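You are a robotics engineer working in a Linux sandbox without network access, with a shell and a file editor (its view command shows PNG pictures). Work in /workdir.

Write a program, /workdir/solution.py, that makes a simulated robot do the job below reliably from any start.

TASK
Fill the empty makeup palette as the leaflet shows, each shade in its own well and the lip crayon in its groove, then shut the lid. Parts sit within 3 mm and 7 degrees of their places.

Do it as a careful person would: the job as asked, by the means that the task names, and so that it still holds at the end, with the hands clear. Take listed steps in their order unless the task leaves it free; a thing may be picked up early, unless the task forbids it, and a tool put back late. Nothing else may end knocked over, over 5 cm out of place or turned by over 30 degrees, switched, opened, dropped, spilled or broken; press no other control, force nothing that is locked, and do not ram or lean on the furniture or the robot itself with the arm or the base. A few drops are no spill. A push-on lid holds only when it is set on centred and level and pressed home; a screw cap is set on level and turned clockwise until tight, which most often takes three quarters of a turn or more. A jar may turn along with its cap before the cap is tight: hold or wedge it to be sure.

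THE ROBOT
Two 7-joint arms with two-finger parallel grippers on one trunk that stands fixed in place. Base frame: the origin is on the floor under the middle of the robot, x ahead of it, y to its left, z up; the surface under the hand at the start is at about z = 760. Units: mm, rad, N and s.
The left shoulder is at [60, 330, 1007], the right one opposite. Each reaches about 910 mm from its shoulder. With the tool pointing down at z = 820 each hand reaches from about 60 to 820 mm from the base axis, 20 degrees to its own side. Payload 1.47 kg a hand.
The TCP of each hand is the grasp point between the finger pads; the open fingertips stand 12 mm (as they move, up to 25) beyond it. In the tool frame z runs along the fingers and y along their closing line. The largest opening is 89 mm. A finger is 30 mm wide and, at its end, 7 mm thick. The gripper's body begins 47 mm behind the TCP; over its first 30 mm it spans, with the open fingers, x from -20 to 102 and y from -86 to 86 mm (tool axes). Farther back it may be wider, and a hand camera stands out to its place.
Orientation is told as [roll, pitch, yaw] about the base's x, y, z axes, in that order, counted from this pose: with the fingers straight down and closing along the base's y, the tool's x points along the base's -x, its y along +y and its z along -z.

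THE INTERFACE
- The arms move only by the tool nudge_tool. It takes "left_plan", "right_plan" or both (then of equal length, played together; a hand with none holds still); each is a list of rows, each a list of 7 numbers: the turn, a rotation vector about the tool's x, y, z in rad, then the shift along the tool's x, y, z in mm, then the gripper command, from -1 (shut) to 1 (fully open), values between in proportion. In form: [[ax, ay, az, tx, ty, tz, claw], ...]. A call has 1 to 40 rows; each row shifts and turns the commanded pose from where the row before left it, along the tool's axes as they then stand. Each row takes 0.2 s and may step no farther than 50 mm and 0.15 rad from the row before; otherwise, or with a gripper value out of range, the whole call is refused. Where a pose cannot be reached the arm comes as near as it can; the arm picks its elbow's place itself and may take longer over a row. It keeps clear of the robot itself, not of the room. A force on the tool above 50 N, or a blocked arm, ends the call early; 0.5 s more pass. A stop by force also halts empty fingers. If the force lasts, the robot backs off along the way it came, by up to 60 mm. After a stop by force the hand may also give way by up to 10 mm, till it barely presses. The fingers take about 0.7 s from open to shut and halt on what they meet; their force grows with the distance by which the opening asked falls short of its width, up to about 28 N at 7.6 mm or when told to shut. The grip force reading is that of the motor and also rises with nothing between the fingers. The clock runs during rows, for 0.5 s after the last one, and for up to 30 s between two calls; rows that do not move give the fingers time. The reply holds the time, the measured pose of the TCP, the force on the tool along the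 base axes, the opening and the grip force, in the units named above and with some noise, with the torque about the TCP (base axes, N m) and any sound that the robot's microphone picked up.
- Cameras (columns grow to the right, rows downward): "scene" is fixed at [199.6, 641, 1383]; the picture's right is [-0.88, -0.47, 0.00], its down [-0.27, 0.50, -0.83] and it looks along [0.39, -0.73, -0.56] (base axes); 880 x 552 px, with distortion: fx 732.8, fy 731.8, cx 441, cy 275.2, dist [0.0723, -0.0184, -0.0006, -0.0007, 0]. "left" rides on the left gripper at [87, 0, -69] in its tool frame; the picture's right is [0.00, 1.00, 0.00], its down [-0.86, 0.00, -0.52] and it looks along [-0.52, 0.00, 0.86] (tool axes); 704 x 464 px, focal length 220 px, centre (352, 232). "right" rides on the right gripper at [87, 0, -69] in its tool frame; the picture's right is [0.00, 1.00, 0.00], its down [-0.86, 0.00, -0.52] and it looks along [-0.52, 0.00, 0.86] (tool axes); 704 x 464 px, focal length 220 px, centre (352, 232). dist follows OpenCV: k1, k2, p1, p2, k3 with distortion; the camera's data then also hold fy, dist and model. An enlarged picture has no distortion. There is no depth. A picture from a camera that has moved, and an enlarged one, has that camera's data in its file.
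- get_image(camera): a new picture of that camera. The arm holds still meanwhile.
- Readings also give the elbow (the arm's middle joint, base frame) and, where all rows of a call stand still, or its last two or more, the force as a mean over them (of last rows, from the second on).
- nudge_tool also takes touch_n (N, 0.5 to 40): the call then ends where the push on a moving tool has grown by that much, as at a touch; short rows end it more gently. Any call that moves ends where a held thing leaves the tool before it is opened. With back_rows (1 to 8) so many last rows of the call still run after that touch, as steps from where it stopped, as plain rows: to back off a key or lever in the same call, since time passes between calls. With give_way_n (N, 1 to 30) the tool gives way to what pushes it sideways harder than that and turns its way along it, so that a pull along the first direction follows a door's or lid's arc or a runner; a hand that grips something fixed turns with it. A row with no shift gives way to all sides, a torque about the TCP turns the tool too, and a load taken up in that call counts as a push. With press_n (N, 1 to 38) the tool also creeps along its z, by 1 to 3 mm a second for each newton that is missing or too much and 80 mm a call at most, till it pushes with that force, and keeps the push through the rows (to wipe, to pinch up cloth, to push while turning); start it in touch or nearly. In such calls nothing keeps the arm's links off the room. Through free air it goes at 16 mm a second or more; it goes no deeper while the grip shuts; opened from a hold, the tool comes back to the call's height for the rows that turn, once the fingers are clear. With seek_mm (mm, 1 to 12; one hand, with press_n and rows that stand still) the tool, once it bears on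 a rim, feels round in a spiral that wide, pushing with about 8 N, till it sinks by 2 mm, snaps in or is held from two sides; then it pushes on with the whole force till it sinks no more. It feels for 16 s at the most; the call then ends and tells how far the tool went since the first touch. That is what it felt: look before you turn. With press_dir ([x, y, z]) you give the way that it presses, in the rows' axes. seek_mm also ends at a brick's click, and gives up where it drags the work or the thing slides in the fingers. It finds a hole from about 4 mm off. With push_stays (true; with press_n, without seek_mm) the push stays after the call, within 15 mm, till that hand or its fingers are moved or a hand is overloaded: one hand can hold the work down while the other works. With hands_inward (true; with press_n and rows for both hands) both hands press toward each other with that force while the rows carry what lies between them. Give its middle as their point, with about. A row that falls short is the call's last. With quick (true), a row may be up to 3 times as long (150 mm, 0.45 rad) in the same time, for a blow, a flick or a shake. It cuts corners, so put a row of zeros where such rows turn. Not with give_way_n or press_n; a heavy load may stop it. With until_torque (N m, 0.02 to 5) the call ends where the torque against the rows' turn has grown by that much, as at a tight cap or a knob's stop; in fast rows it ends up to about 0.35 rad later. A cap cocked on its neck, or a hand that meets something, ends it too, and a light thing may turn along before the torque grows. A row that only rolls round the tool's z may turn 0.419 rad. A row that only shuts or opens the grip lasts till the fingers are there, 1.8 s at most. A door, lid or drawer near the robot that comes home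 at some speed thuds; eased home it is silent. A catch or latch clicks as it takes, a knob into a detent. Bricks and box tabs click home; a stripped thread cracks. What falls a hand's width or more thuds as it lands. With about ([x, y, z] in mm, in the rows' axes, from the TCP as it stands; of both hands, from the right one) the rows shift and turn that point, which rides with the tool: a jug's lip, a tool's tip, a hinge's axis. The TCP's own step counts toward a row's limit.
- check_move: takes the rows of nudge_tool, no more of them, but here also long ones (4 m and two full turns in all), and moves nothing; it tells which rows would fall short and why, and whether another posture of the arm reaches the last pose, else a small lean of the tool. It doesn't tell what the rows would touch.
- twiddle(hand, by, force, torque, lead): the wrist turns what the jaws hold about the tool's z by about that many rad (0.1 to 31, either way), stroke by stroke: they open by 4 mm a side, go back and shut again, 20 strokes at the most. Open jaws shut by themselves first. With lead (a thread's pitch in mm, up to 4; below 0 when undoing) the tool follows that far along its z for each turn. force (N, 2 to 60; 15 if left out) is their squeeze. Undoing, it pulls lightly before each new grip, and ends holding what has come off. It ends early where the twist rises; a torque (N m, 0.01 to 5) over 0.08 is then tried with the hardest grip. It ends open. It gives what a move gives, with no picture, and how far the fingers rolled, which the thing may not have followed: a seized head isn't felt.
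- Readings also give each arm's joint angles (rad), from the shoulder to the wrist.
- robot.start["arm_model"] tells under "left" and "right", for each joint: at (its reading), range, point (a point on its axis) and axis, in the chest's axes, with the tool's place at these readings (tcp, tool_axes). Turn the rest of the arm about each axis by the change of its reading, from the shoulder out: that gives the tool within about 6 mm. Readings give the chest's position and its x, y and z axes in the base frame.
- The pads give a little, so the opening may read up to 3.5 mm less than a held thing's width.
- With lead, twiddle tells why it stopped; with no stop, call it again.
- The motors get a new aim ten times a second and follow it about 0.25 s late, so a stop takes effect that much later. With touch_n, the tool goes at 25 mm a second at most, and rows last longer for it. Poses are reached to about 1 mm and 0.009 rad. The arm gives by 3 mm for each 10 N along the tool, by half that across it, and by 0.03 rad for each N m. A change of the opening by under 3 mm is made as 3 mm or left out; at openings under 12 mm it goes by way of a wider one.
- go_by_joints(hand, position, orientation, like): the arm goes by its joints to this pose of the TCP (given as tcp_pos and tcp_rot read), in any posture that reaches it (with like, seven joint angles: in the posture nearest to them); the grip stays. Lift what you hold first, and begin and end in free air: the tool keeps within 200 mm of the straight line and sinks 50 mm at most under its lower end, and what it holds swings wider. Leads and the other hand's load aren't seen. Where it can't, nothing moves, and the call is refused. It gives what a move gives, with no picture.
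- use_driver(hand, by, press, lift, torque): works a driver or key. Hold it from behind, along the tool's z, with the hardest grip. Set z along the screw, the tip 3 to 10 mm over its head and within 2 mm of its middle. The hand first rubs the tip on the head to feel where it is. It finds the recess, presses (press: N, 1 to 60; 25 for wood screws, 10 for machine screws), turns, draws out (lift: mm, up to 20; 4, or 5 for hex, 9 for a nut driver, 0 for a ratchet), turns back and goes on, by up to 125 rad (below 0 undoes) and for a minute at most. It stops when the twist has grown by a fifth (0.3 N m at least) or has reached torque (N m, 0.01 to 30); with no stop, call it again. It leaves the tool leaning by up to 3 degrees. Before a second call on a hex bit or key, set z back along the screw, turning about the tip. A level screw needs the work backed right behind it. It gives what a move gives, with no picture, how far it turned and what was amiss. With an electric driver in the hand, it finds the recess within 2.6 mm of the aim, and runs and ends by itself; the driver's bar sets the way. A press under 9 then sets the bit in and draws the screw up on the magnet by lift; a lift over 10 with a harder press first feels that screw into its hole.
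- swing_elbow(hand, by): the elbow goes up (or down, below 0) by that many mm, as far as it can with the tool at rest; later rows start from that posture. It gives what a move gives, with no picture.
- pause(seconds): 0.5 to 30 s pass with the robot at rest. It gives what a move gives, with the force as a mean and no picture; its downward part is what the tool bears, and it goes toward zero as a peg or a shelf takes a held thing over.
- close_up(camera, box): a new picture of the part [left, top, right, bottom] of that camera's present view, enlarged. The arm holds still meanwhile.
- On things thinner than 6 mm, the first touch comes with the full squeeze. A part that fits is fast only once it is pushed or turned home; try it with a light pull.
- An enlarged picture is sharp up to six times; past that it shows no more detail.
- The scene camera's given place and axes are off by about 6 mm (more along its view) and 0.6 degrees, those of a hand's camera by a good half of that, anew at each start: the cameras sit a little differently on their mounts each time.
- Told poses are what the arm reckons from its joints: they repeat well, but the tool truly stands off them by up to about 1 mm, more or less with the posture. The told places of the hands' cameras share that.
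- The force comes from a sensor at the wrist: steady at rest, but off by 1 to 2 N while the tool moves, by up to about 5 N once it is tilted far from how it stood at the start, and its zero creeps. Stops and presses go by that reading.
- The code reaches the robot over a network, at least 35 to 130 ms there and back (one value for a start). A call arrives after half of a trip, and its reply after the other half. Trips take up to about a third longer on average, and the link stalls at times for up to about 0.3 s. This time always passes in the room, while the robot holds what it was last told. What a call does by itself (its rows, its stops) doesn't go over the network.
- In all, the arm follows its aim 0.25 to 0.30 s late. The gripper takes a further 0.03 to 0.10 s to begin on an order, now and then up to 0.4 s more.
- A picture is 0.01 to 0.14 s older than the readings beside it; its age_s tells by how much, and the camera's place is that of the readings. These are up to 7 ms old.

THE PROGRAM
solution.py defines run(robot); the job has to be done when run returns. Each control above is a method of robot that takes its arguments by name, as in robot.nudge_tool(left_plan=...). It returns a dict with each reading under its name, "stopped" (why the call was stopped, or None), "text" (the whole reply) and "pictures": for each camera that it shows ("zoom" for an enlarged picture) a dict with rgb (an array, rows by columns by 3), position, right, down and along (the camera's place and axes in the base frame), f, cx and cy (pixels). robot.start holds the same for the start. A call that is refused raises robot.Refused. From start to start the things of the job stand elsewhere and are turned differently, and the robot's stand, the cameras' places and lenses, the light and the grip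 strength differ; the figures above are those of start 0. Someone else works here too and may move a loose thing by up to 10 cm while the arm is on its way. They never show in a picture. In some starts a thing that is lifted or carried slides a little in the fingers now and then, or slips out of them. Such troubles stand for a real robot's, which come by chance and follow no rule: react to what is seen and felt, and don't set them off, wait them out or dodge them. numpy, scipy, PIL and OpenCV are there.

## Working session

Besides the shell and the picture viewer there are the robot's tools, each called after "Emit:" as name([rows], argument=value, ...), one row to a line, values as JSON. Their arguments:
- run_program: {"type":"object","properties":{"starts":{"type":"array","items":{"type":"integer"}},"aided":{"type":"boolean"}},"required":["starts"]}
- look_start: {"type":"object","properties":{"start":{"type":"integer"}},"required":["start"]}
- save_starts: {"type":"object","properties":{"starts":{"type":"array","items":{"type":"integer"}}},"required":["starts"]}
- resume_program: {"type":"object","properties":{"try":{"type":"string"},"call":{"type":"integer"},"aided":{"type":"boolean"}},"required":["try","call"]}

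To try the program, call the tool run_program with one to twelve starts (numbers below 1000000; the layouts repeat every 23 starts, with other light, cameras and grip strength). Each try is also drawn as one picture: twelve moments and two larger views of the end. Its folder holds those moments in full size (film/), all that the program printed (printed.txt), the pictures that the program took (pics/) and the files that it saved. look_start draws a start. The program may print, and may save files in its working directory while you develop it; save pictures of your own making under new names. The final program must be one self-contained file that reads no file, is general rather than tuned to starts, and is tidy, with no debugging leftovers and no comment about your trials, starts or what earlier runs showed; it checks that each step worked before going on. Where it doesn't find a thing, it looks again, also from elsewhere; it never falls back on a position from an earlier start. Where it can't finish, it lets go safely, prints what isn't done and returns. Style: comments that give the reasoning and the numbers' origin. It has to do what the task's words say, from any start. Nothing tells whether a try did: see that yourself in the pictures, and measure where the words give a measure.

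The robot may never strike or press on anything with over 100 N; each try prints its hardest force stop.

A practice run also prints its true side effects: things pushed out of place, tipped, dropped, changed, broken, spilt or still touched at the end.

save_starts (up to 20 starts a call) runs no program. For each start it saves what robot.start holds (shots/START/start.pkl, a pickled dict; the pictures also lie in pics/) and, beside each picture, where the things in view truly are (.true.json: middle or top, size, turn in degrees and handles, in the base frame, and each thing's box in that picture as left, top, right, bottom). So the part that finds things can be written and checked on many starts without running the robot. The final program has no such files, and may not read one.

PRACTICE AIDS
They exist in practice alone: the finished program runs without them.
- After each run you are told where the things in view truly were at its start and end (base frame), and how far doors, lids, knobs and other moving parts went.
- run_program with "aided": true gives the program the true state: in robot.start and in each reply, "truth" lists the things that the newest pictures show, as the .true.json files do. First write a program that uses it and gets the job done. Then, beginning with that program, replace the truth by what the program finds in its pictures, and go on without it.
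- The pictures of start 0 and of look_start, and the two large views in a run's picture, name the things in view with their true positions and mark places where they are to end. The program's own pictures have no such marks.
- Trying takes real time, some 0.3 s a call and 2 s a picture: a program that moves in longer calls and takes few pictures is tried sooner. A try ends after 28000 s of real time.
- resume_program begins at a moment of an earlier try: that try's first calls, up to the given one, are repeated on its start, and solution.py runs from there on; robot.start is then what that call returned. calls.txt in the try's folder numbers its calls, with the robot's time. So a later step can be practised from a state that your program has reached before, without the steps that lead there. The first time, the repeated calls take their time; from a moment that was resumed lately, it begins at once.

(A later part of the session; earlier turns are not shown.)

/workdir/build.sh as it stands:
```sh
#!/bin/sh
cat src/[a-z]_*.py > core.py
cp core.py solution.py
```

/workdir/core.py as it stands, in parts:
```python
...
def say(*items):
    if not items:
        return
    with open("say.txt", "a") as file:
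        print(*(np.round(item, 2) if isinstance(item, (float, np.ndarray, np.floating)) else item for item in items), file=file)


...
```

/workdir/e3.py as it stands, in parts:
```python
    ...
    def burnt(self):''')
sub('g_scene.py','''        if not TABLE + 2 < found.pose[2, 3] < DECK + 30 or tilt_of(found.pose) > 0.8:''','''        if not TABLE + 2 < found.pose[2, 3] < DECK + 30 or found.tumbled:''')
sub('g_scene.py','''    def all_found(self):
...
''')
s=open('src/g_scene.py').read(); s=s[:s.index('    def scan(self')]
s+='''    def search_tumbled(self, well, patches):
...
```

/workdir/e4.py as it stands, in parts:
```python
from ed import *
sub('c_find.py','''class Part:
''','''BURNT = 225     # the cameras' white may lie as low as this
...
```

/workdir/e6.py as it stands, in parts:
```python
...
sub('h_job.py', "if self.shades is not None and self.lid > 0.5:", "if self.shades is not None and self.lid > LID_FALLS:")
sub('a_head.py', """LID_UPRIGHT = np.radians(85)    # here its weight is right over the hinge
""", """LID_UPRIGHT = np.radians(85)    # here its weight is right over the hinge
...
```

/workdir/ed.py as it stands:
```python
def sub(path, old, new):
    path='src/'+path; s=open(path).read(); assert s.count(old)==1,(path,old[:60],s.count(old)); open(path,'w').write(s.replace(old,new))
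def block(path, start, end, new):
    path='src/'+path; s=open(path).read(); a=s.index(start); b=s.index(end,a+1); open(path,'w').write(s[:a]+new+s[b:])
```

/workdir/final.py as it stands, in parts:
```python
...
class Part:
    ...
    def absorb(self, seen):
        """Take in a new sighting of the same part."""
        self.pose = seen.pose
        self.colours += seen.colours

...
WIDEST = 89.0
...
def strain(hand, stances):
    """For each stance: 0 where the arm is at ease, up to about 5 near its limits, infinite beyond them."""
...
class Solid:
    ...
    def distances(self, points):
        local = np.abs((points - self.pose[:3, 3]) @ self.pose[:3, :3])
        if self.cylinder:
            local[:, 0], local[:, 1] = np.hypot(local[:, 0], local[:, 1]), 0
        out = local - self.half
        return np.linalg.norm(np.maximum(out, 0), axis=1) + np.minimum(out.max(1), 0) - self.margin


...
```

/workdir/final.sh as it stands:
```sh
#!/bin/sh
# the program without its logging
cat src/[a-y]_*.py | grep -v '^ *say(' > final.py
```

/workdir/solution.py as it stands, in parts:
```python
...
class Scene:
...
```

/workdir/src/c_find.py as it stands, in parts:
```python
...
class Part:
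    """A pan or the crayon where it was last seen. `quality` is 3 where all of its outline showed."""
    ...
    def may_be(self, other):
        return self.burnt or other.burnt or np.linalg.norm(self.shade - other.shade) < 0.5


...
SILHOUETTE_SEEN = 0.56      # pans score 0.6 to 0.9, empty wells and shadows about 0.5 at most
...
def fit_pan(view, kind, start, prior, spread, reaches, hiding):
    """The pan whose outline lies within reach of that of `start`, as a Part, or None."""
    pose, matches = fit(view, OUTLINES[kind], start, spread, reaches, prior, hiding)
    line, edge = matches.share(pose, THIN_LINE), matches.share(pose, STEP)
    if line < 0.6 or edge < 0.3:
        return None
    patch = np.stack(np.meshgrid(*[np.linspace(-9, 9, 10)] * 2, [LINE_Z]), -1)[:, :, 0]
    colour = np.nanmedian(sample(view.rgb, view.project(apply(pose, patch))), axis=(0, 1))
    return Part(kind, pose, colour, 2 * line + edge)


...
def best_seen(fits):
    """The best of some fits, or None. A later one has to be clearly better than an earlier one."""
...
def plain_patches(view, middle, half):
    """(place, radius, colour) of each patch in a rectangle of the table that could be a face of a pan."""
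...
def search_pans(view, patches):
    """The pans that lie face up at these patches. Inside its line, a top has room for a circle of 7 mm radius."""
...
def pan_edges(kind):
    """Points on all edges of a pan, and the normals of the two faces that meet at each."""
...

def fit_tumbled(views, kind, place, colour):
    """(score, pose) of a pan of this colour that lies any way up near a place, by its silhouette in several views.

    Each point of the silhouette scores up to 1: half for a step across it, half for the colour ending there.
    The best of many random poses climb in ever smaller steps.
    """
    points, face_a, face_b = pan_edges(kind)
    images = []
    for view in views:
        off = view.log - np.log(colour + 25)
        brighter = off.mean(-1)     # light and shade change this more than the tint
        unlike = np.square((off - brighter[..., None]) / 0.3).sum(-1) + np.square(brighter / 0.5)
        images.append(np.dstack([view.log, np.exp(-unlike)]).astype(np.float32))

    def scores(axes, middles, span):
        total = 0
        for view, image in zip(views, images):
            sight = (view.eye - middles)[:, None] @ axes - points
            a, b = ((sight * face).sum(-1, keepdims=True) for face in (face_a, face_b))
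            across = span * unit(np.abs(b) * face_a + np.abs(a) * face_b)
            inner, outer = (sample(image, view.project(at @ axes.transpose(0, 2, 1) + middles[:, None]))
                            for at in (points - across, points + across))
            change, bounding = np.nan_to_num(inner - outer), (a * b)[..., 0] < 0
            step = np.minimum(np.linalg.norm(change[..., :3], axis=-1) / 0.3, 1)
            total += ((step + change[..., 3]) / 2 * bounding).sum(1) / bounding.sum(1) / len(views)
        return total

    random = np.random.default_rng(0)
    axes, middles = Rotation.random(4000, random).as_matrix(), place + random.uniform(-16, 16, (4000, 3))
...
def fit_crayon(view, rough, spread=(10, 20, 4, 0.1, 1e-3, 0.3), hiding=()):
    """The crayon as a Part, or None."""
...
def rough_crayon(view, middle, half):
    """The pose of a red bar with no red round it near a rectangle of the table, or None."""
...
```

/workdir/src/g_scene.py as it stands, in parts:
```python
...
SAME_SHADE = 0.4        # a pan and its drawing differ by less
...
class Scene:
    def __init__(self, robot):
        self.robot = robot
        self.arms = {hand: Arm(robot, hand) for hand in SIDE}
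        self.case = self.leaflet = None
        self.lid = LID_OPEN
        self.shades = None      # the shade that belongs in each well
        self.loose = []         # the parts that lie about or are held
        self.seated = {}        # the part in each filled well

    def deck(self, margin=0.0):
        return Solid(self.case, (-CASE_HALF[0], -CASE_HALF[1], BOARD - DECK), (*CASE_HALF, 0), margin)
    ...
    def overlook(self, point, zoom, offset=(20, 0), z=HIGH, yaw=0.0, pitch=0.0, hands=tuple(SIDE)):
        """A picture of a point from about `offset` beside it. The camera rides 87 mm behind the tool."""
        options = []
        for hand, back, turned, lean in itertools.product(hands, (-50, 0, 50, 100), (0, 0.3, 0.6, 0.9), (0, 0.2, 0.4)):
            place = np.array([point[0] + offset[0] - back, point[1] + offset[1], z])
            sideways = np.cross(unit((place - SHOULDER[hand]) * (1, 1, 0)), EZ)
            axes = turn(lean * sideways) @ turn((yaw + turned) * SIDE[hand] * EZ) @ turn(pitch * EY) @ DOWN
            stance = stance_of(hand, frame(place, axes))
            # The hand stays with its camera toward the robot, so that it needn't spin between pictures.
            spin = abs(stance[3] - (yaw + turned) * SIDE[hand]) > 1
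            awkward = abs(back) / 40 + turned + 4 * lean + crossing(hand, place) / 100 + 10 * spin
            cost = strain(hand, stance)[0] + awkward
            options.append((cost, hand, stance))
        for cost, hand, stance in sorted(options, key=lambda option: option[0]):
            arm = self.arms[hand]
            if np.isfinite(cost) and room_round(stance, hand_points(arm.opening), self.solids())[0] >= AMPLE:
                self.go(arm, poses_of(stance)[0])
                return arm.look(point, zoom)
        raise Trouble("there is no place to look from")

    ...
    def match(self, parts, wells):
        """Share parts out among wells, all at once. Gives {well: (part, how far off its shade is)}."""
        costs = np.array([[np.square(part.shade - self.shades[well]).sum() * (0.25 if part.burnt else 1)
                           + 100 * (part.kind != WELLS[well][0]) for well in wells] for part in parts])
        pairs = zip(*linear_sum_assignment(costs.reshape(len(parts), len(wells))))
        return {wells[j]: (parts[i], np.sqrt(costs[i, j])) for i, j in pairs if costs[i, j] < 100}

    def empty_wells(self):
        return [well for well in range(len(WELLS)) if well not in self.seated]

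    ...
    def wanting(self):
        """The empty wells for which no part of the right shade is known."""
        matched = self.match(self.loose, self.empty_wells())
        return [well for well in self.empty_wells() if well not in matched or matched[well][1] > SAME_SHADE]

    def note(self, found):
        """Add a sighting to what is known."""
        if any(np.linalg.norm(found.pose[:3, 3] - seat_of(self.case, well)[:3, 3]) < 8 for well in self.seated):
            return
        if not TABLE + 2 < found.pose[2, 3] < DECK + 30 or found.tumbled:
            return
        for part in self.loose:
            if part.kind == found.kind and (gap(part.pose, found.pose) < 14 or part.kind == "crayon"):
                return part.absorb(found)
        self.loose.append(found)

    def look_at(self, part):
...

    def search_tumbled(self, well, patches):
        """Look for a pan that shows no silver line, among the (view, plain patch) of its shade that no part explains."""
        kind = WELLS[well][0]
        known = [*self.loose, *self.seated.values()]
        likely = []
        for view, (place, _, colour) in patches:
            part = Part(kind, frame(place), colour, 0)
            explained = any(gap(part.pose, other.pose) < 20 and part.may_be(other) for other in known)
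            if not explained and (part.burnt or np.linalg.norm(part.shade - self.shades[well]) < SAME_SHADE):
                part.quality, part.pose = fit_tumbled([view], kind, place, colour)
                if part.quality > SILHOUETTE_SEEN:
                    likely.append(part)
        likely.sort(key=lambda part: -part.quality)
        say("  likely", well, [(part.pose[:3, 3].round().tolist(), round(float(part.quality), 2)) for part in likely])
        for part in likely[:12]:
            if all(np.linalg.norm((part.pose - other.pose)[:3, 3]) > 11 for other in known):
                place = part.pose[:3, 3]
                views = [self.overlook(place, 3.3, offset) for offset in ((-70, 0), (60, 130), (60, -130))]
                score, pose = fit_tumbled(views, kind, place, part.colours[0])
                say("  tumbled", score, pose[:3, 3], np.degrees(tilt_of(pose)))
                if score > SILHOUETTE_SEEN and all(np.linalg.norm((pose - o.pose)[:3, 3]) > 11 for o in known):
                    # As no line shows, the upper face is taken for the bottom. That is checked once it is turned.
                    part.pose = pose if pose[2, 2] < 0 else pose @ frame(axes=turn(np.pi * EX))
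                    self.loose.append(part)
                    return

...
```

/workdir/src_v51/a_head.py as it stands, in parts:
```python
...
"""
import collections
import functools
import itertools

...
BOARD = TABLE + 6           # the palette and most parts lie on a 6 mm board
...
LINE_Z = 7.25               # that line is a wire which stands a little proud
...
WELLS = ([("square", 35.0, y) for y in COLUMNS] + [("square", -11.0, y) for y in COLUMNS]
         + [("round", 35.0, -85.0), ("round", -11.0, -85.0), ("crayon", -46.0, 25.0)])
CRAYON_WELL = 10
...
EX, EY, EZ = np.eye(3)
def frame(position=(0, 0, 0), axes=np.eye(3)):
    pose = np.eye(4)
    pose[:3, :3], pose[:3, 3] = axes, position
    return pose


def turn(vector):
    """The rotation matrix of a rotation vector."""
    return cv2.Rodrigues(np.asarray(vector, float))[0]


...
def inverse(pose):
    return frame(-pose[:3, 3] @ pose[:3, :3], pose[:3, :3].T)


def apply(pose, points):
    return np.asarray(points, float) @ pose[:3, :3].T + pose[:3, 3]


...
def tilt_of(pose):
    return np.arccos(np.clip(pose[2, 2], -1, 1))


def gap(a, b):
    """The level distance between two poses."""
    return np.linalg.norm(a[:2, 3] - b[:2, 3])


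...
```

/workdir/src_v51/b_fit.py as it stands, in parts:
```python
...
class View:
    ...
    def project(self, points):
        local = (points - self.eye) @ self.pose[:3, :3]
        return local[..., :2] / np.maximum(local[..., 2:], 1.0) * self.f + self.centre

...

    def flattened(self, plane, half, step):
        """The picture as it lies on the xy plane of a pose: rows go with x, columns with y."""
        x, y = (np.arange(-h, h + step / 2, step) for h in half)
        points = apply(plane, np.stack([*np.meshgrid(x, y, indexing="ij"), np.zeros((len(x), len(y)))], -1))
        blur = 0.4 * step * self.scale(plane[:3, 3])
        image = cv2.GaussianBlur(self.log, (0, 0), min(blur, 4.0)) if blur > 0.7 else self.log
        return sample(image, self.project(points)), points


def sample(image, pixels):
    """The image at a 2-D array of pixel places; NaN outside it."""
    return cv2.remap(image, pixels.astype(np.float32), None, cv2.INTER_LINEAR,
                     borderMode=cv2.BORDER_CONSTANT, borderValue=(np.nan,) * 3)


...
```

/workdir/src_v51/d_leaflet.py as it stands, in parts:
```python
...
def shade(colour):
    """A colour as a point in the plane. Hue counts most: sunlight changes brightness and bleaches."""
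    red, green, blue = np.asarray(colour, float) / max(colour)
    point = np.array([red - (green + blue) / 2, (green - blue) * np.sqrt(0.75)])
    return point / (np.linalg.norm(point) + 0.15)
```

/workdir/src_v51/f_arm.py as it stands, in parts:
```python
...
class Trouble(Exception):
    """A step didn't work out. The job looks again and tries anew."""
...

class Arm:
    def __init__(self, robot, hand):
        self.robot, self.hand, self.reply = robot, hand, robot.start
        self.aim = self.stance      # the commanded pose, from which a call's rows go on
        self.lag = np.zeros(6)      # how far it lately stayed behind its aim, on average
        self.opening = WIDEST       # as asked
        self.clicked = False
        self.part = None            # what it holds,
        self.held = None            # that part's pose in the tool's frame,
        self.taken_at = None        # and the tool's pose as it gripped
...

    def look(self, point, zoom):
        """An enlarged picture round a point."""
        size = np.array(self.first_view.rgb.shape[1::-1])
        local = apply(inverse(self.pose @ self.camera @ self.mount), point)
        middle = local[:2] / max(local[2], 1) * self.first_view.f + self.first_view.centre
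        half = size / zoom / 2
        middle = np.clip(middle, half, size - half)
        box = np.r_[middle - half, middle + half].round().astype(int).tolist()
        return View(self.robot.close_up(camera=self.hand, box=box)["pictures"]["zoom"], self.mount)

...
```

View /workdir/t_73.png

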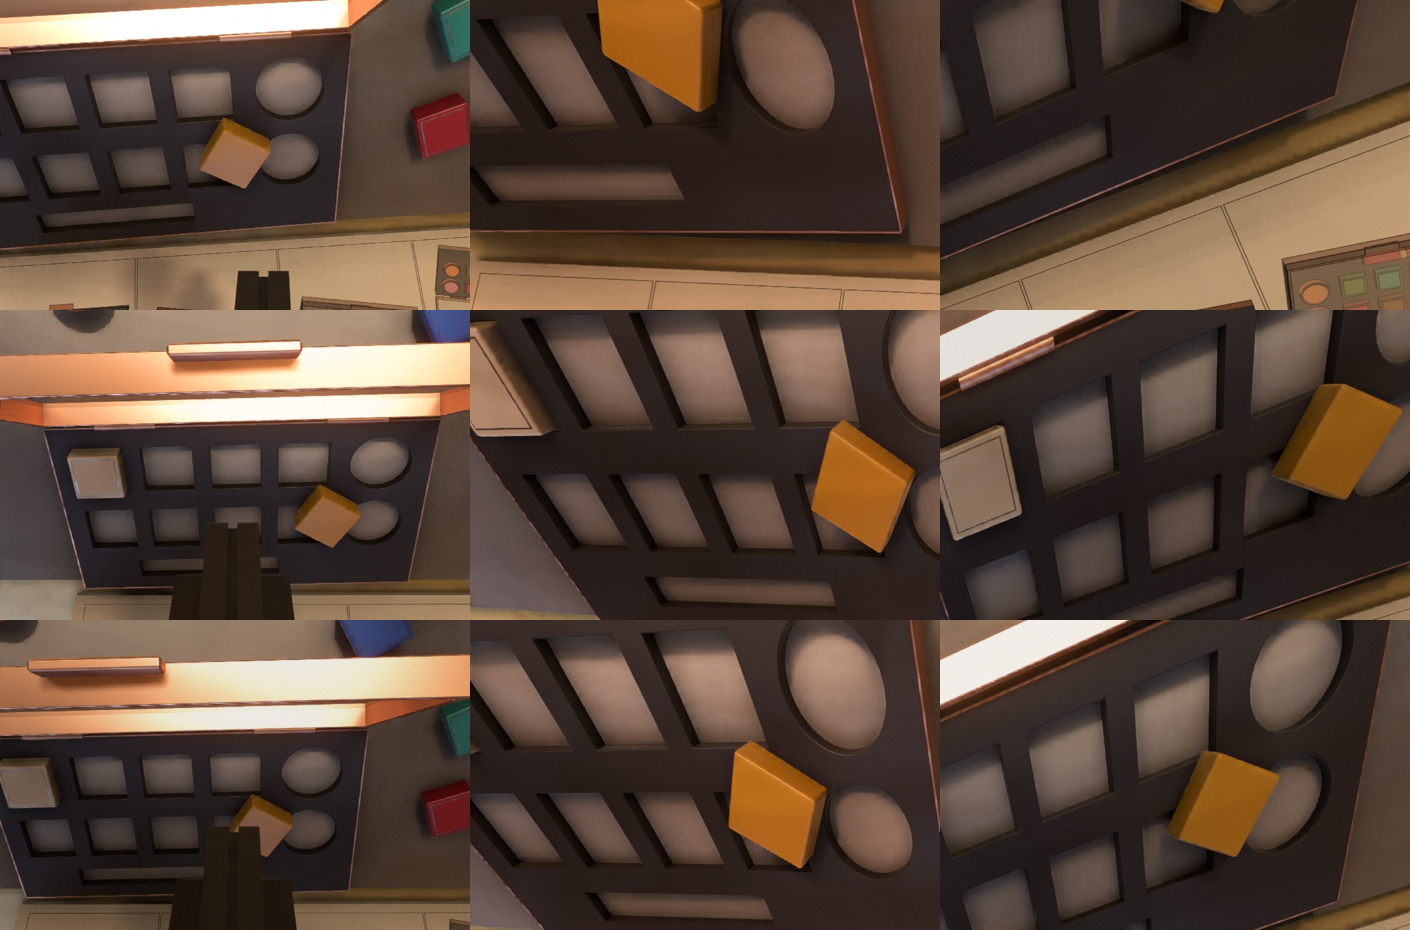

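```bash
cd /workdir && cp -r src src_v54 && cat > e9.py <<'EOF'
from ed import *
sub('a_head.py','import collections\n','import collections\nimport contextlib\n')
sub('c_find.py','''def fit_tumbled(views, kind, place, colour):
    """(score, pose) of a pan of this colour that lies any way up near a place, by its silhouette in several views.

    Each point of the silhouette scores up to 1: half for a step across it, half for the colour ending there.
    The best of many random poses climb in ever smaller steps.
    """
    points, face_a, face_b = pan_edges(kind)
    images = []
    for view in views:
''','''def fit_tumbled(views, colours, kind, place, solids):
    """(score, pose) of a pan that lies any way up near a place, by its silhouette and its colour in each view.

    Each point of the silhouette scores up to 1: half for a step across it, half for the colour ending there.
    The best of many random poses climb in ever smaller steps. The pan's middle can't lie inside a solid.
    """
    points, face_a, face_b = pan_edges(kind)
    images = []
    for view, colour in zip(views, colours):
''')
sub('c_find.py','''        return total

    random =''','''        return total * np.all([solid.distances(middles) > 0 for solid in solids], axis=0)

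    random =''')
sub('c_find.py','''    patch = np.stack(np.meshgrid(*[np.linspace(-9, 9, 10)] * 2, [LINE_Z]), -1)[:, :, 0]
    colour = np.nanmedian(sample(view.rgb, view.project(apply(pose, patch))), axis=(0, 1))
    return Part(kind, pose, colour, 2 * line + edge)
''','''    return Part(kind, pose, view.colour(pose @ frame(LINE_Z * EZ), 9), 2 * line + edge)
''')
sub('b_fit.py','''    def flattened(self, plane, half, step):''','''    def colour(self, plane, half):
        """The colour of a square in the middle of the xy plane of a pose; black where it is out of the picture."""
        patch = np.stack(np.meshgrid(*[np.linspace(-half, half, 10)] * 2, [0]), -1)[:, :, 0]
        colours = sample(self.rgb, self.project(apply(plane, patch)))
        return np.zeros(3) if np.isnan(colours).all() else np.nanmedian(colours, axis=(0, 1))

    def flattened(self, plane, half, step):''')
sub('c_find.py','''    red, green, blue = np.asarray(colour, float) / max(colour)''','''    red, green, blue = np.asarray(colour, float) / max(*colour, 1e-3)''') if False else None
sub('d_leaflet.py','''/ max(colour)''','''/ max(*colour, 1e-3)''')
sub('f_arm.py','''class Arm:
''','''class OutOfReach(Trouble):
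    """No hand can look at this place. Nothing has moved, so a search can go on elsewhere."""


class Arm:
''')
sub('f_arm.py','''    def look(self, point, zoom):
        """An enlarged picture round a point."""
        size = np.array(self.first_view.rgb.shape[1::-1])
        local = apply(inverse(self.pose @ self.camera @ self.mount), point)
        middle = local[:2] / max(local[2], 1) * self.first_view.f + self.first_view.centre
        half = size / zoom / 2
        middle = np.clip(middle, half, size - half)
''','''    def pixel(self, pose, point):
        """Where a point shows in the camera's whole picture, with the tool at this pose."""
        local = apply(inverse(pose @ self.camera @ self.mount), point)
        return local[:2] / max(local[2], 1) * self.first_view.f + self.first_view.centre

    def sees(self, pose, point):
        """Whether the picture would have room for a pan at this point: 25 pixels are about 30 mm."""
        return (np.abs(self.pixel(pose, point) - self.first_view.centre) < self.first_view.centre - 25).all()

    def look(self, point, zoom):
        """An enlarged picture round a point."""
        size = np.array(self.first_view.rgb.shape[1::-1])
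        half = size / zoom / 2
        middle = np.clip(self.pixel(self.pose, point), half, size - half)
''')
sub('g_scene.py','''            cost = strain(hand, stance)[0] + awkward
''','''            cost = strain(hand, stance)[0] + awkward + 8 * (not self.arms[hand].sees(frame(place, axes), point))
''')
sub('g_scene.py','raise Trouble("there is no place to look from")','raise OutOfReach("there is no place to look from")')
sub('g_scene.py','''        self.seated = {}        # the part in each filled well
''','''        self.seated = {}        # the part in each filled well
        self.surveyed = []      # the poses at which a tumbled pan was looked for
''')
s=open('src/g_scene.py').read()
i=s.index('    def search_tumbled(self')
s=s[:i]+'''    def survey(self, part):
        """Measure what may be a tumbled pan from three sides. Gives whether it is one."""
        self.surveyed.append(part.pose)
        place, solids = part.pose[:3, 3], self.solids()
        for arm in self.arms.values():
            arm.opening = WIDEST    # shut fingers may hide it
        views = [self.overlook(place, 3.3, offset) for offset in ((-70, 0), (60, 130), (60, -130))]
        _, pose = fit_tumbled(views, part.colours * len(views), part.kind, place, solids)
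        # Gloss changes its colour from view to view, so it is fitted again with the colours seen there.
        colours = [view.colour(frame(pose[:3, 3]), 5) for view in views]
        score, pose = fit_tumbled(views, colours, part.kind, pose[:3, 3], solids)
        say("  tumbled", score, pose[:3, 3], np.degrees(tilt_of(pose)))
        # As no line shows, the upper face is taken for the bottom. That is checked once it is turned.
        part.pose = pose if pose[2, 2] < 0 else pose @ frame(axes=turn(np.pi * EX))
        return score > SILHOUETTE_SEEN and sum(part.may_be(Part(part.kind, pose, c, 0)) for c in colours) >= 2

    def search_tumbled(self, well, patches):
        """Look for a pan that shows no silver line, among pairs of (view, plain patch) that no part explains."""
        kind, solids = WELLS[well][0], self.solids()
        known = [*self.loose, *self.seated.values()]
        likely = []
        for view, (place, _, colour) in patches:
            part = Part(kind, frame(place), colour, 0)
            explained = any(gap(part.pose, other.pose) < 20 and part.may_be(other) for other in known)
            if not explained and (part.burnt or np.linalg.norm(part.shade - self.shades[well]) < SAME_SHADE):
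                part.quality, part.pose = fit_tumbled([view], [colour], kind, place, solids)
                if part.quality > SILHOUETTE_SEEN:
                    likely.append(part)
        # The best come first, but places that were surveyed before give way to the others.
        likely.sort(key=lambda part: 0.1 * sum(gap(part.pose, pose) < 15 for pose in self.surveyed) - part.quality)
        say("  likely", well, [(part.pose[:3, 3].round().tolist(), round(float(part.quality), 2)) for part in likely])
        chosen = []
        for part in likely:
            if len(chosen) < 8 and all(gap(part.pose, other.pose) > 15 for other in chosen):
                chosen.append(part)
        for part in chosen:
            with contextlib.suppress(OutOfReach):
                if self.survey(part):
                    return self.loose.append(part)

    def scan_patch(self, middle, offset):
        """Note the parts round a place on the table. Gives the pairs of (view, plain patch) there."""
        half = (66, 95)     # a little more than half the patches' spacing
        view = self.overlook((*middle, BOARD + 10), 3.3, offset)
        patches = plain_patches(view, middle, half)
        for pan in search_pans(view, patches):
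            self.note(pan)
        rough = rough_crayon(view, middle, half) if CRAYON_WELL in self.wanting() else None
        if rough is not None:
            crayon = best_seen([fit_crayon(self.overlook(rough[:3, 3], 3.3, offset), rough)])
            if crayon is not None:
                self.note(crayon)
        return [(view, patch) for patch in patches]

    def scan(self, near=None):
        """Look for loose parts patch by patch; with `near`, nearest first and no longer than needed.

        A pan's silver line shows from about 3 pixels a mm on, which makes a patch 110 by 170 mm.
        Each round covers more ground, from other places.
        """
        rounds = (((-168, -56, 56), (-252, -84, 84, 252), (20, 0)),
                  ((-220, -110, 0, 110), (-336, -168, 0, 168, 336), (-30, 40)),
                  ((-168, -56, 56, 168), (-420, -252, -84, 84, 252, 420), (70, -40)))
        for xs, ys, offset in rounds:
            middles = [self.case[:2, 3] + (x, y) for i, y in enumerate(ys) for x in xs[::(-1) ** i]]
            if near is not None:
                middles.sort(key=lambda middle: np.linalg.norm((middle - near[:2]) / (110, 170)))
            patches = []
            for middle in middles:
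                with contextlib.suppress(OutOfReach):
                    patches += self.scan_patch(middle, offset)
                if near is not None and not self.wanting():
                    return
            say("  round done", {w: round(float(o), 2) for w, (_, o) in sorted(self.match(self.loose, self.empty_wells()).items())}, len(self.loose))
            for well in self.wanting():
                if near is not None and well != CRAYON_WELL:
                    self.search_tumbled(well, patches)
            if not self.wanting():
                return
            near = self.case[:3, 3] if near is None else near
'''
open('src/g_scene.py','w').write(s)
EOF
python3 e9.py && ./build.sh && python3 names.py; ./final.sh; awk 'length>120 {print FILENAME": "FNR": "length}' final.py; python3 -m py_compile final.py && echo ok; python3 -m pyflakes final.py 2>&1 | head
```

```text
unused []
ok
python3.13: No module named pyflakes
```

```bash
cd /workdir && cat > e10.py <<'EOF'
from ed import *
sub('g_scene.py','''                    return self.loose.append(part)
''','''                    self.loose.append(part)
                    return
''')
sub('g_scene.py','''                return part.absorb(found)
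''','''                part.absorb(found)
                return
''')
EOF
python3 e10.py && ./build.sh && ./final.sh && cp final.py solution.py && python3 -m py_compile solution.py && grep -n "say\b\|news\|diff(" solution.py; wc -l solution.py
```

```text
2070 solution.py
```

Emit:
run_program(starts=[100])

```text
start 100: the program ran to its end; ended at 590 s after 390 calls; force stops 0; side effects: none; picture: runs/055_start100/film.png
truly, at the start (base frame, mm): refill case middle [637.0, -120.0, 773.0], turned -90.0 degrees; eyeshadow refill middle [557.0, -289.0, 773.0], turned -125.0 degrees; eyeshadow refill middle [640.0, 169.0, 770.0], turned 51.0 degrees; eyeshadow refill middle [509.0, -349.0, 773.0], turned 89.0 degrees; eyeshadow refill middle [476.0, 104.0, 773.0], turned -163.0 degrees; eyeshadow refill middle [499.0, -400.0, 771.0], turned 49.0 degrees; eyeshadow refill middle [541.0, -160.0, 773.0], turned -171.0 degrees; eyeshadow refill middle [549.0, 171.0, 767.0], turned 158.0 degrees; eyeshadow refill middle [492.0, -212.0, 773.0], turned 98.0 degrees; blush refill middle [692.0, 115.0, 773.0], turned -90.0 degrees; blush refill middle [615.0, -356.0, 773.0], turned 71.0 degrees; lip crayon middle [487.0, -21.0, 773.0], turned 44.0 degrees; project board middle [602.0, -120.0, 765.0], turned -90.0 degrees; refill case lid middle [746.0, -120.0, 833.0], turned to 120.0 degrees (shut 0.0, open 120.0); bangle middle [651.0, 330.0, 765.0], turned -69.0 degrees
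truly, at the end (base frame, mm): refill case middle [637.0, -120.0, 773.0], turned -90.0 degrees; eyeshadow refill middle [672.0, -32.0, 781.0], turned -90.0 degrees; eyeshadow refill middle [673.0, -74.0, 781.0], turned 0.0 degrees; eyeshadow refill middle [672.0, -116.0, 781.0], turned 180.0 degrees; eyeshadow refill middle [672.0, -158.0, 781.0], turned 180.0 degrees; eyeshadow refill middle [626.0, -32.0, 781.0], turned 90.0 degrees; eyeshadow refill middle [626.0, -74.0, 781.0], turned 180.0 degrees; eyeshadow refill middle [626.0, -117.0, 781.0], turned 180.0 degrees; eyeshadow refill middle [626.0, -159.0, 781.0], turned 90.0 degrees; blush refill middle [672.0, -205.0, 781.0], turned -121.0 degrees; blush refill middle [626.0, -206.0, 781.0], turned 71.0 degrees; lip crayon middle [591.0, -95.0, 781.0], turned 90.0 degrees; bangle middle [651.0, 330.0, 765.0], turned -69.0 degrees
truly, parts that move: refill case lid turns from 0 (shut) to 120 (open) degrees: 120 at the start, -0 to 120 on the way, -0 at the end; mirror light knob turns from 0 (shut) to 120 (open) degrees: 0 at the start, 0 to 0 on the way, 0 at the end; mirror head turns from 0 (shut) to 180 (open) degrees: 0 at the start, 0 to 0 on the way, 0 at the end
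```

View /workdir/runs/055_start100/film.png

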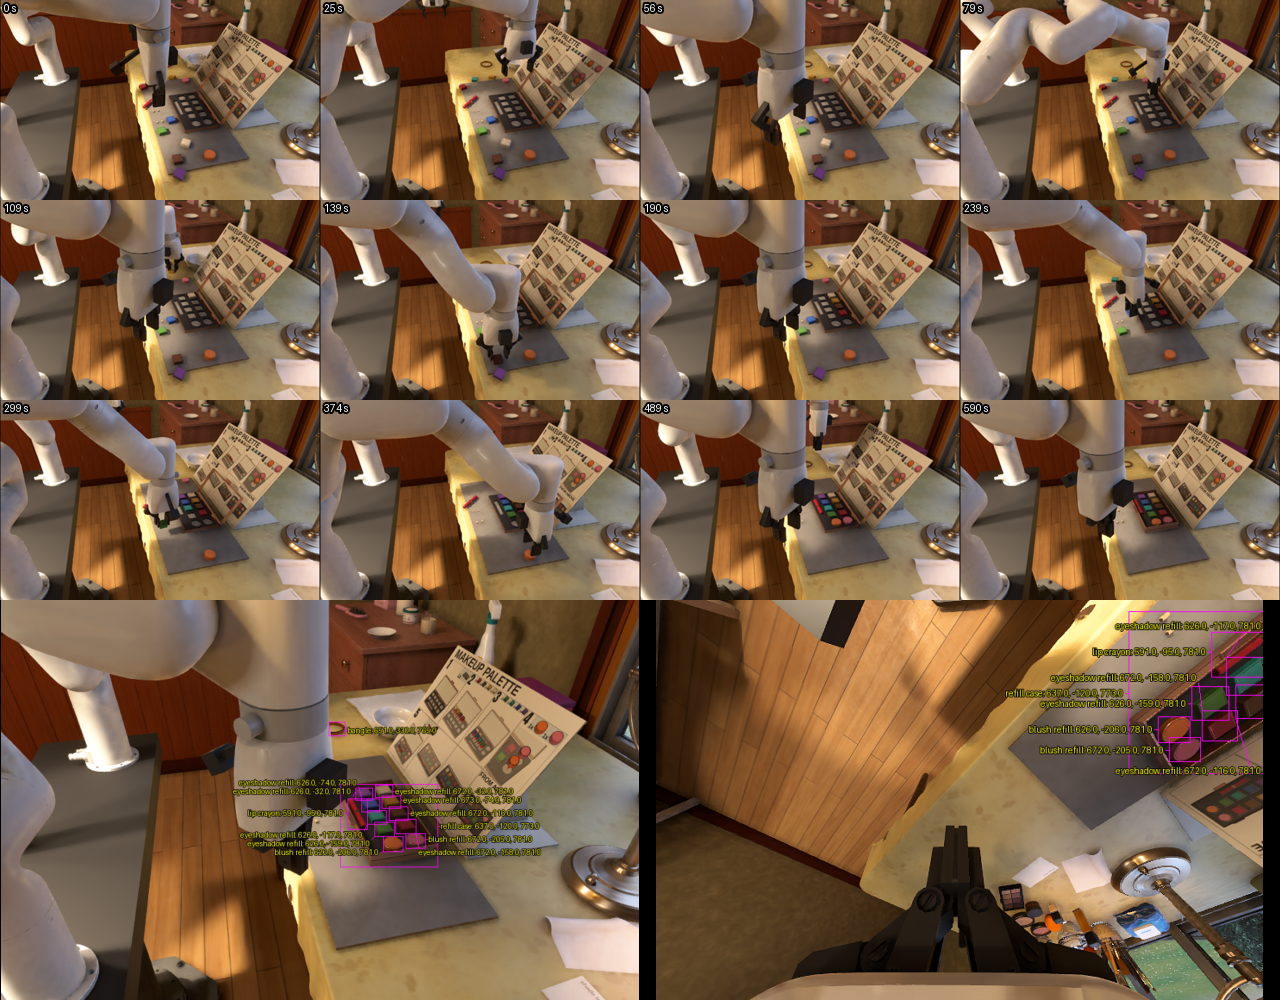

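```bash
cd /workdir && cp final.py final_v55.py && cat runs/055_start100/printed.txt; df -h /workdir | tail -1; du -sh runs
```

```text
/dev/vda        252G  6.4G   75G   8% /
4.9G	runs
```

```bash
cd /workdir && cat >> x_drop.py <<'EOF'
_overlook = Scene.overlook


def _capped(self, *a, **k):
    if max(arm.reply["time"] for arm in self.arms.values()) > 3200:
        raise RuntimeError("harness time cap")
    return _overlook(self, *a, **k)


Scene.overlook = _capped
EOF
./build.sh && cat x_drop.py >> solution.py && python3 -m py_compile solution.py && echo ok
```

```text
ok
```

Emit:
run_program(starts=[73,70,64], aided=true)

```text
start 73: the program crashed; ended at 3209 s after 2153 calls; force stops 0; side effects: none; picture: runs/056_start73/film.png
truly, at the start (base frame, mm): refill case middle [714.0, -75.0, 773.0], turned 92.0 degrees; eyeshadow refill middle [535.0, -305.0, 773.0], turned 145.0 degrees; eyeshadow refill middle [544.0, 155.0, 773.0], turned -58.0 degrees; eyeshadow refill middle [509.0, -247.0, 771.0], turned 152.0 degrees; eyeshadow refill middle [708.0, 103.0, 773.0], turned -159.0 degrees; eyeshadow refill middle [693.0, -280.0, 773.0], turned 172.0 degrees; eyeshadow refill middle [587.0, 36.0, 773.0], turned -148.0 degrees; eyeshadow refill middle [645.0, 103.0, 773.0], turned -63.0 degrees; eyeshadow refill middle [613.0, -348.0, 771.0], turned 51.0 degrees; blush refill middle [694.0, 177.0, 773.0], turned -152.0 degrees; blush refill middle [567.0, -162.0, 773.0], turned -127.0 degrees; lip crayon middle [547.0, -70.0, 773.0], turned -90.0 degrees; refill case lid middle [605.0, -78.0, 833.0], turned to 120.0 degrees (shut 0.0, open 120.0)
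truly, at the end (base frame, mm): refill case middle [715.0, -75.0, 773.0], turned 92.0 degrees; eyeshadow refill middle [683.0, -164.0, 781.0], turned -178.0 degrees; eyeshadow refill middle [682.0, -122.0, 781.0], turned -88.0 degrees; eyeshadow refill middle [681.0, -80.0, 781.0], turned -179.0 degrees; eyeshadow refill middle [679.0, -38.0, 781.0], turned -178.0 degrees; eyeshadow refill middle [729.0, -163.0, 781.0], turned -178.0 degrees; eyeshadow refill middle [603.0, -2.0, 773.0], turned -158.0 degrees; eyeshadow refill middle [728.0, -120.0, 781.0], turned -88.0 degrees; eyeshadow refill middle [614.0, -348.0, 771.0], turned 51.0 degrees; blush refill middle [694.0, 177.0, 773.0], turned -152.0 degrees; blush refill middle [567.0, -162.0, 773.0], turned -127.0 degrees; lip crayon middle [547.0, -70.0, 773.0], turned -90.0 degrees; refill case lid middle [606.0, -78.0, 833.0], turned to 120.0 degrees (shut 0.0, open 120.0); project board middle [652.0, -70.0, 765.0], turned -90.0 degrees; palette leaflet middle [900.0, 5.0, 893.0], turned -90.0 degrees; bangle middle [699.0, 345.0, 765.0], turned -58.0 degrees
truly, parts that move: refill case lid turns from 0 (shut) to 120 (open) degrees: 120 at the start, 84.6 to 120 on the way, 120 at the end; mirror light knob turns from 0 (shut) to 120 (open) degrees: 0 at the start, 0 to 0 on the way, 0 at the end; mirror head turns from 0 (shut) to 180 (open) degrees: 0 at the start, 0 to 0 on the way, 0 at the end; palette lid turns from 0 (shut) to 135 (open) degrees: -0 at the start, -0 to -0 on the way, -0 at the end
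Traceback (most recent call last):
  File "solution.py", line 2183, in run
    _run(robot)
    ~~~~^^^^^^^
  File "solution.py", line 2095, in run
    undone = job.run()
  File "solution.py", line 2082, in run
    self.persist(lambda: well in self.seated or self.fill(well), lambda: well in self.seated, tries=8)
    ~~~~~~~~~~~~^^^^^^^^^^^^^^^^^^^^^^^^^^^^^^^^^^^^^^^^^^^^^^^^^^^^^^^^^^^^^^^^^^^^^^^^^^^^^^^^^^^^^^
  File "solution.py", line 2064, in persist
    step()
    ~~~~^^
  File "solution.py", line 2082, in <lambda>
    self.persist(lambda: well in self.seated or self.fill(well), lambda: well in self.seated, tries=8)
                                                ~~~~~~~~~^^^^^^
  File "solution.py", line 1952, in fill
    if self.take(part, move):
       ~~~~~~~~~^^^^^^^^^^^^
  File "solution.py", line 1690, in take
    self.miss(part, part.pose)
    ~~~~~~~~~^^^^^^^^^^^^^^^^^
  File "solution.py", line 1668, in miss
    self.scan(near[:3, 3])
    ~~~~~~~~~^^^^^^^^^^^^^
  File "solution.py", line 1636, in scan
    self.search_tumbled(well, patches)
    ~~~~~~~~~~~~~~~~~~~^^^^^^^^^^^^^^^
  File "solution.py", line 1596, in search_tumbled
    if self.survey(part):
       ~~~~~~~~~~~^^^^^^
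  File "solution.py", line 1565, in survey
    views = [self.overlook(place, 3.3, offset) for offset in ((-70, 0), (60, 130), (60, -130))]
             ~~~~~~~~~~~~~^^^^^^^^^^^^^^^^^^^^
  File "solution.py", line 2232, in _capped
    raise RuntimeError("harness time cap")
RuntimeError: harness time cap

start 70: the program crashed; ended at 3200 s after 1880 calls; force stops 0; side effects: none; picture: runs/056_start70/film.png
truly, at the start (base frame, mm): refill case middle [712.0, -55.0, 773.0], turned 89.0 degrees; eyeshadow refill middle [773.0, -347.0, 771.0], turned -54.0 degrees; eyeshadow refill middle [579.0, 70.0, 773.0], turned 146.0 degrees; eyeshadow refill middle [541.0, -282.0, 773.0], turned 40.0 degrees; eyeshadow refill middle [600.0, 220.0, 767.0], turned -74.0 degrees; eyeshadow refill middle [597.0, -344.0, 772.0], turned -149.0 degrees; eyeshadow refill middle [567.0, 154.0, 773.0], turned -117.0 degrees; eyeshadow refill middle [667.0, 142.0, 773.0], turned 88.0 degrees; eyeshadow refill middle [543.0, -218.0, 773.0], turned -49.0 degrees; blush refill middle [719.0, 168.0, 773.0], turned -11.0 degrees; blush refill middle [621.0, -273.0, 773.0], turned -76.0 degrees; lip crayon middle [525.0, -37.0, 773.0], turned -75.0 degrees; refill case lid middle [603.0, -53.0, 833.0], turned to 120.0 degrees (shut 0.0, open 120.0); project board middle [652.0, -70.0, 765.0], turned -90.0 degrees
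truly, at the end (base frame, mm): refill case middle [712.0, -55.0, 773.0], turned 89.0 degrees; eyeshadow refill middle [676.0, -143.0, 781.0], turned -1.0 degrees; eyeshadow refill middle [669.0, -68.0, 794.0], turned 86.0 degrees; eyeshadow refill middle [541.0, -282.0, 773.0], turned 40.0 degrees; eyeshadow refill middle [600.0, 220.0, 767.0], turned -74.0 degrees; eyeshadow refill middle [597.0, -344.0, 772.0], turned -149.0 degrees; eyeshadow refill middle [567.0, 154.0, 773.0], turned -117.0 degrees; eyeshadow refill middle [666.0, 148.0, 773.0], turned 84.0 degrees; eyeshadow refill middle [543.0, -218.0, 773.0], turned -49.0 degrees; blush refill middle [719.0, 168.0, 773.0], turned -11.0 degrees; blush refill middle [621.0, -273.0, 773.0], turned -76.0 degrees; lip crayon middle [525.0, -37.0, 773.0], turned -75.0 degrees; refill case lid middle [603.0, -54.0, 833.0], turned to 120.0 degrees (shut 0.0, open 120.0); project board middle [652.0, -70.0, 765.0], turned -90.0 degrees; bangle middle [677.0, 310.0, 765.0], turned -89.0 degrees
truly, parts that move: refill case lid turns from 0 (shut) to 120 (open) degrees: 120 at the start, 120 to 120 on the way, 120 at the end; mirror light knob turns from 0 (shut) to 120 (open) degrees: 0 at the start, 0 to 0 on the way, 0 at the end; mirror head turns from 0 (shut) to 180 (open) degrees: 0 at the start, 0 to 0 on the way, 0 at the end; palette lid turns from 0 (shut) to 135 (open) degrees: -0 at the start, -0 to -0 on the way, -0 at the end
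Traceback (most recent call last):
  File "solution.py", line 2183, in run
    _run(robot)
    ~~~~^^^^^^^
  File "solution.py", line 2095, in run
    undone = job.run()
  File "solution.py", line 2082, in run
    self.persist(lambda: well in self.seated or self.fill(well), lambda: well in self.seated, tries=8)
    ~~~~~~~~~~~~^^^^^^^^^^^^^^^^^^^^^^^^^^^^^^^^^^^^^^^^^^^^^^^^^^^^^^^^^^^^^^^^^^^^^^^^^^^^^^^^^^^^^^
  File "solution.py", line 2063, in persist
    self.recover()
    ~~~~~~~~~~~~^^
  File "solution.py", line 2055, in recover
    self.miss(part, part.pose)
    ~~~~~~~~~^^^^^^^^^^^^^^^^^
  File "solution.py", line 1668, in miss
    self.scan(near[:3, 3])
    ~~~~~~~~~^^^^^^^^^^^^^
  File "solution.py", line 1636, in scan
    self.search_tumbled(well, patches)
    ~~~~~~~~~~~~~~~~~~~^^^^^^^^^^^^^^^
  File "solution.py", line 1596, in search_tumbled
    if self.survey(part):
       ~~~~~~~~~~~^^^^^^
  File "solution.py", line 1565, in survey
    views = [self.overlook(place, 3.3, offset) for offset in ((-70, 0), (60, 130), (60, -130))]
             ~~~~~~~~~~~~~^^^^^^^^^^^^^^^^^^^^
  File "solution.py", line 2232, in _capped
    raise RuntimeError("harness time cap")
RuntimeError: harness time cap

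start 64: the program ran to its end; ended at 1495 s after 863 calls; force stops 0; side effects: none; picture: runs/056_start64/film.png
truly, at the start (base frame, mm): refill case middle [608.0, -108.0, 773.0], turned 89.0 degrees; eyeshadow refill middle [505.0, -254.0, 773.0], turned 18.0 degrees; eyeshadow refill middle [436.0, 0.0, 773.0], turned 167.0 degrees; eyeshadow refill middle [486.0, -361.0, 773.0], turned 180.0 degrees; eyeshadow refill middle [545.0, 83.0, 773.0], turned -173.0 degrees; eyeshadow refill middle [642.0, -269.0, 773.0], turned -90.0 degrees; eyeshadow refill middle [413.0, 60.0, 772.0], turned 133.0 degrees; eyeshadow refill middle [479.0, 136.0, 773.0], turned 131.0 degrees; eyeshadow refill middle [657.0, -402.0, 767.0], turned -41.0 degrees; blush refill middle [488.0, 64.0, 773.0], turned -132.0 degrees; blush refill middle [424.0, -110.0, 773.0], turned -178.0 degrees; lip crayon middle [422.0, -228.0, 773.0], turned -86.0 degrees; refill case lid middle [500.0, -106.0, 833.0], turned to 120.0 degrees (shut 0.0, open 120.0); project board middle [552.0, -101.0, 765.0], turned -90.0 degrees; bangle middle [629.0, 238.0, 765.0], turned -79.0 degrees
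truly, at the end (base frame, mm): refill case middle [609.0, -108.0, 773.0], turned 89.0 degrees; eyeshadow refill middle [573.0, -196.0, 781.0], turned -1.0 degrees; eyeshadow refill middle [574.0, -153.0, 781.0], turned -1.0 degrees; eyeshadow refill middle [574.0, -111.0, 781.0], turned -1.0 degrees; eyeshadow refill middle [576.0, -69.0, 781.0], turned -91.0 degrees; eyeshadow refill middle [619.0, -197.0, 781.0], turned -91.0 degrees; eyeshadow refill middle [620.0, -154.0, 781.0], turned 179.0 degrees; eyeshadow refill middle [621.0, -112.0, 781.0], turned 89.0 degrees; eyeshadow refill middle [622.0, -70.0, 781.0], turned -2.0 degrees; blush refill middle [576.0, -21.0, 781.0], turned -73.0 degrees; blush refill middle [622.0, -24.0, 781.0], turned -135.0 degrees; lip crayon middle [654.0, -133.0, 781.0], turned -91.0 degrees; bangle middle [629.0, 238.0, 765.0], turned -79.0 degrees; swatch card middle [715.0, -560.0, 760.0], turned -84.0 degrees
truly, parts that move: refill case lid turns from 0 (shut) to 120 (open) degrees: 120 at the start, -0 to 120 on the way, -0 at the end; mirror light knob turns from 0 (shut) to 120 (open) degrees: 0 at the start, 0 to 0 on the way, 0 at the end; mirror head turns from 0 (shut) to 180 (open) degrees: 0 at the start, 0 to 0 on the way, 0 at the end; palette lid turns from 0 (shut) to 135 (open) degrees: -0 at the start, -0 to -0 on the way, -0 at the end
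```

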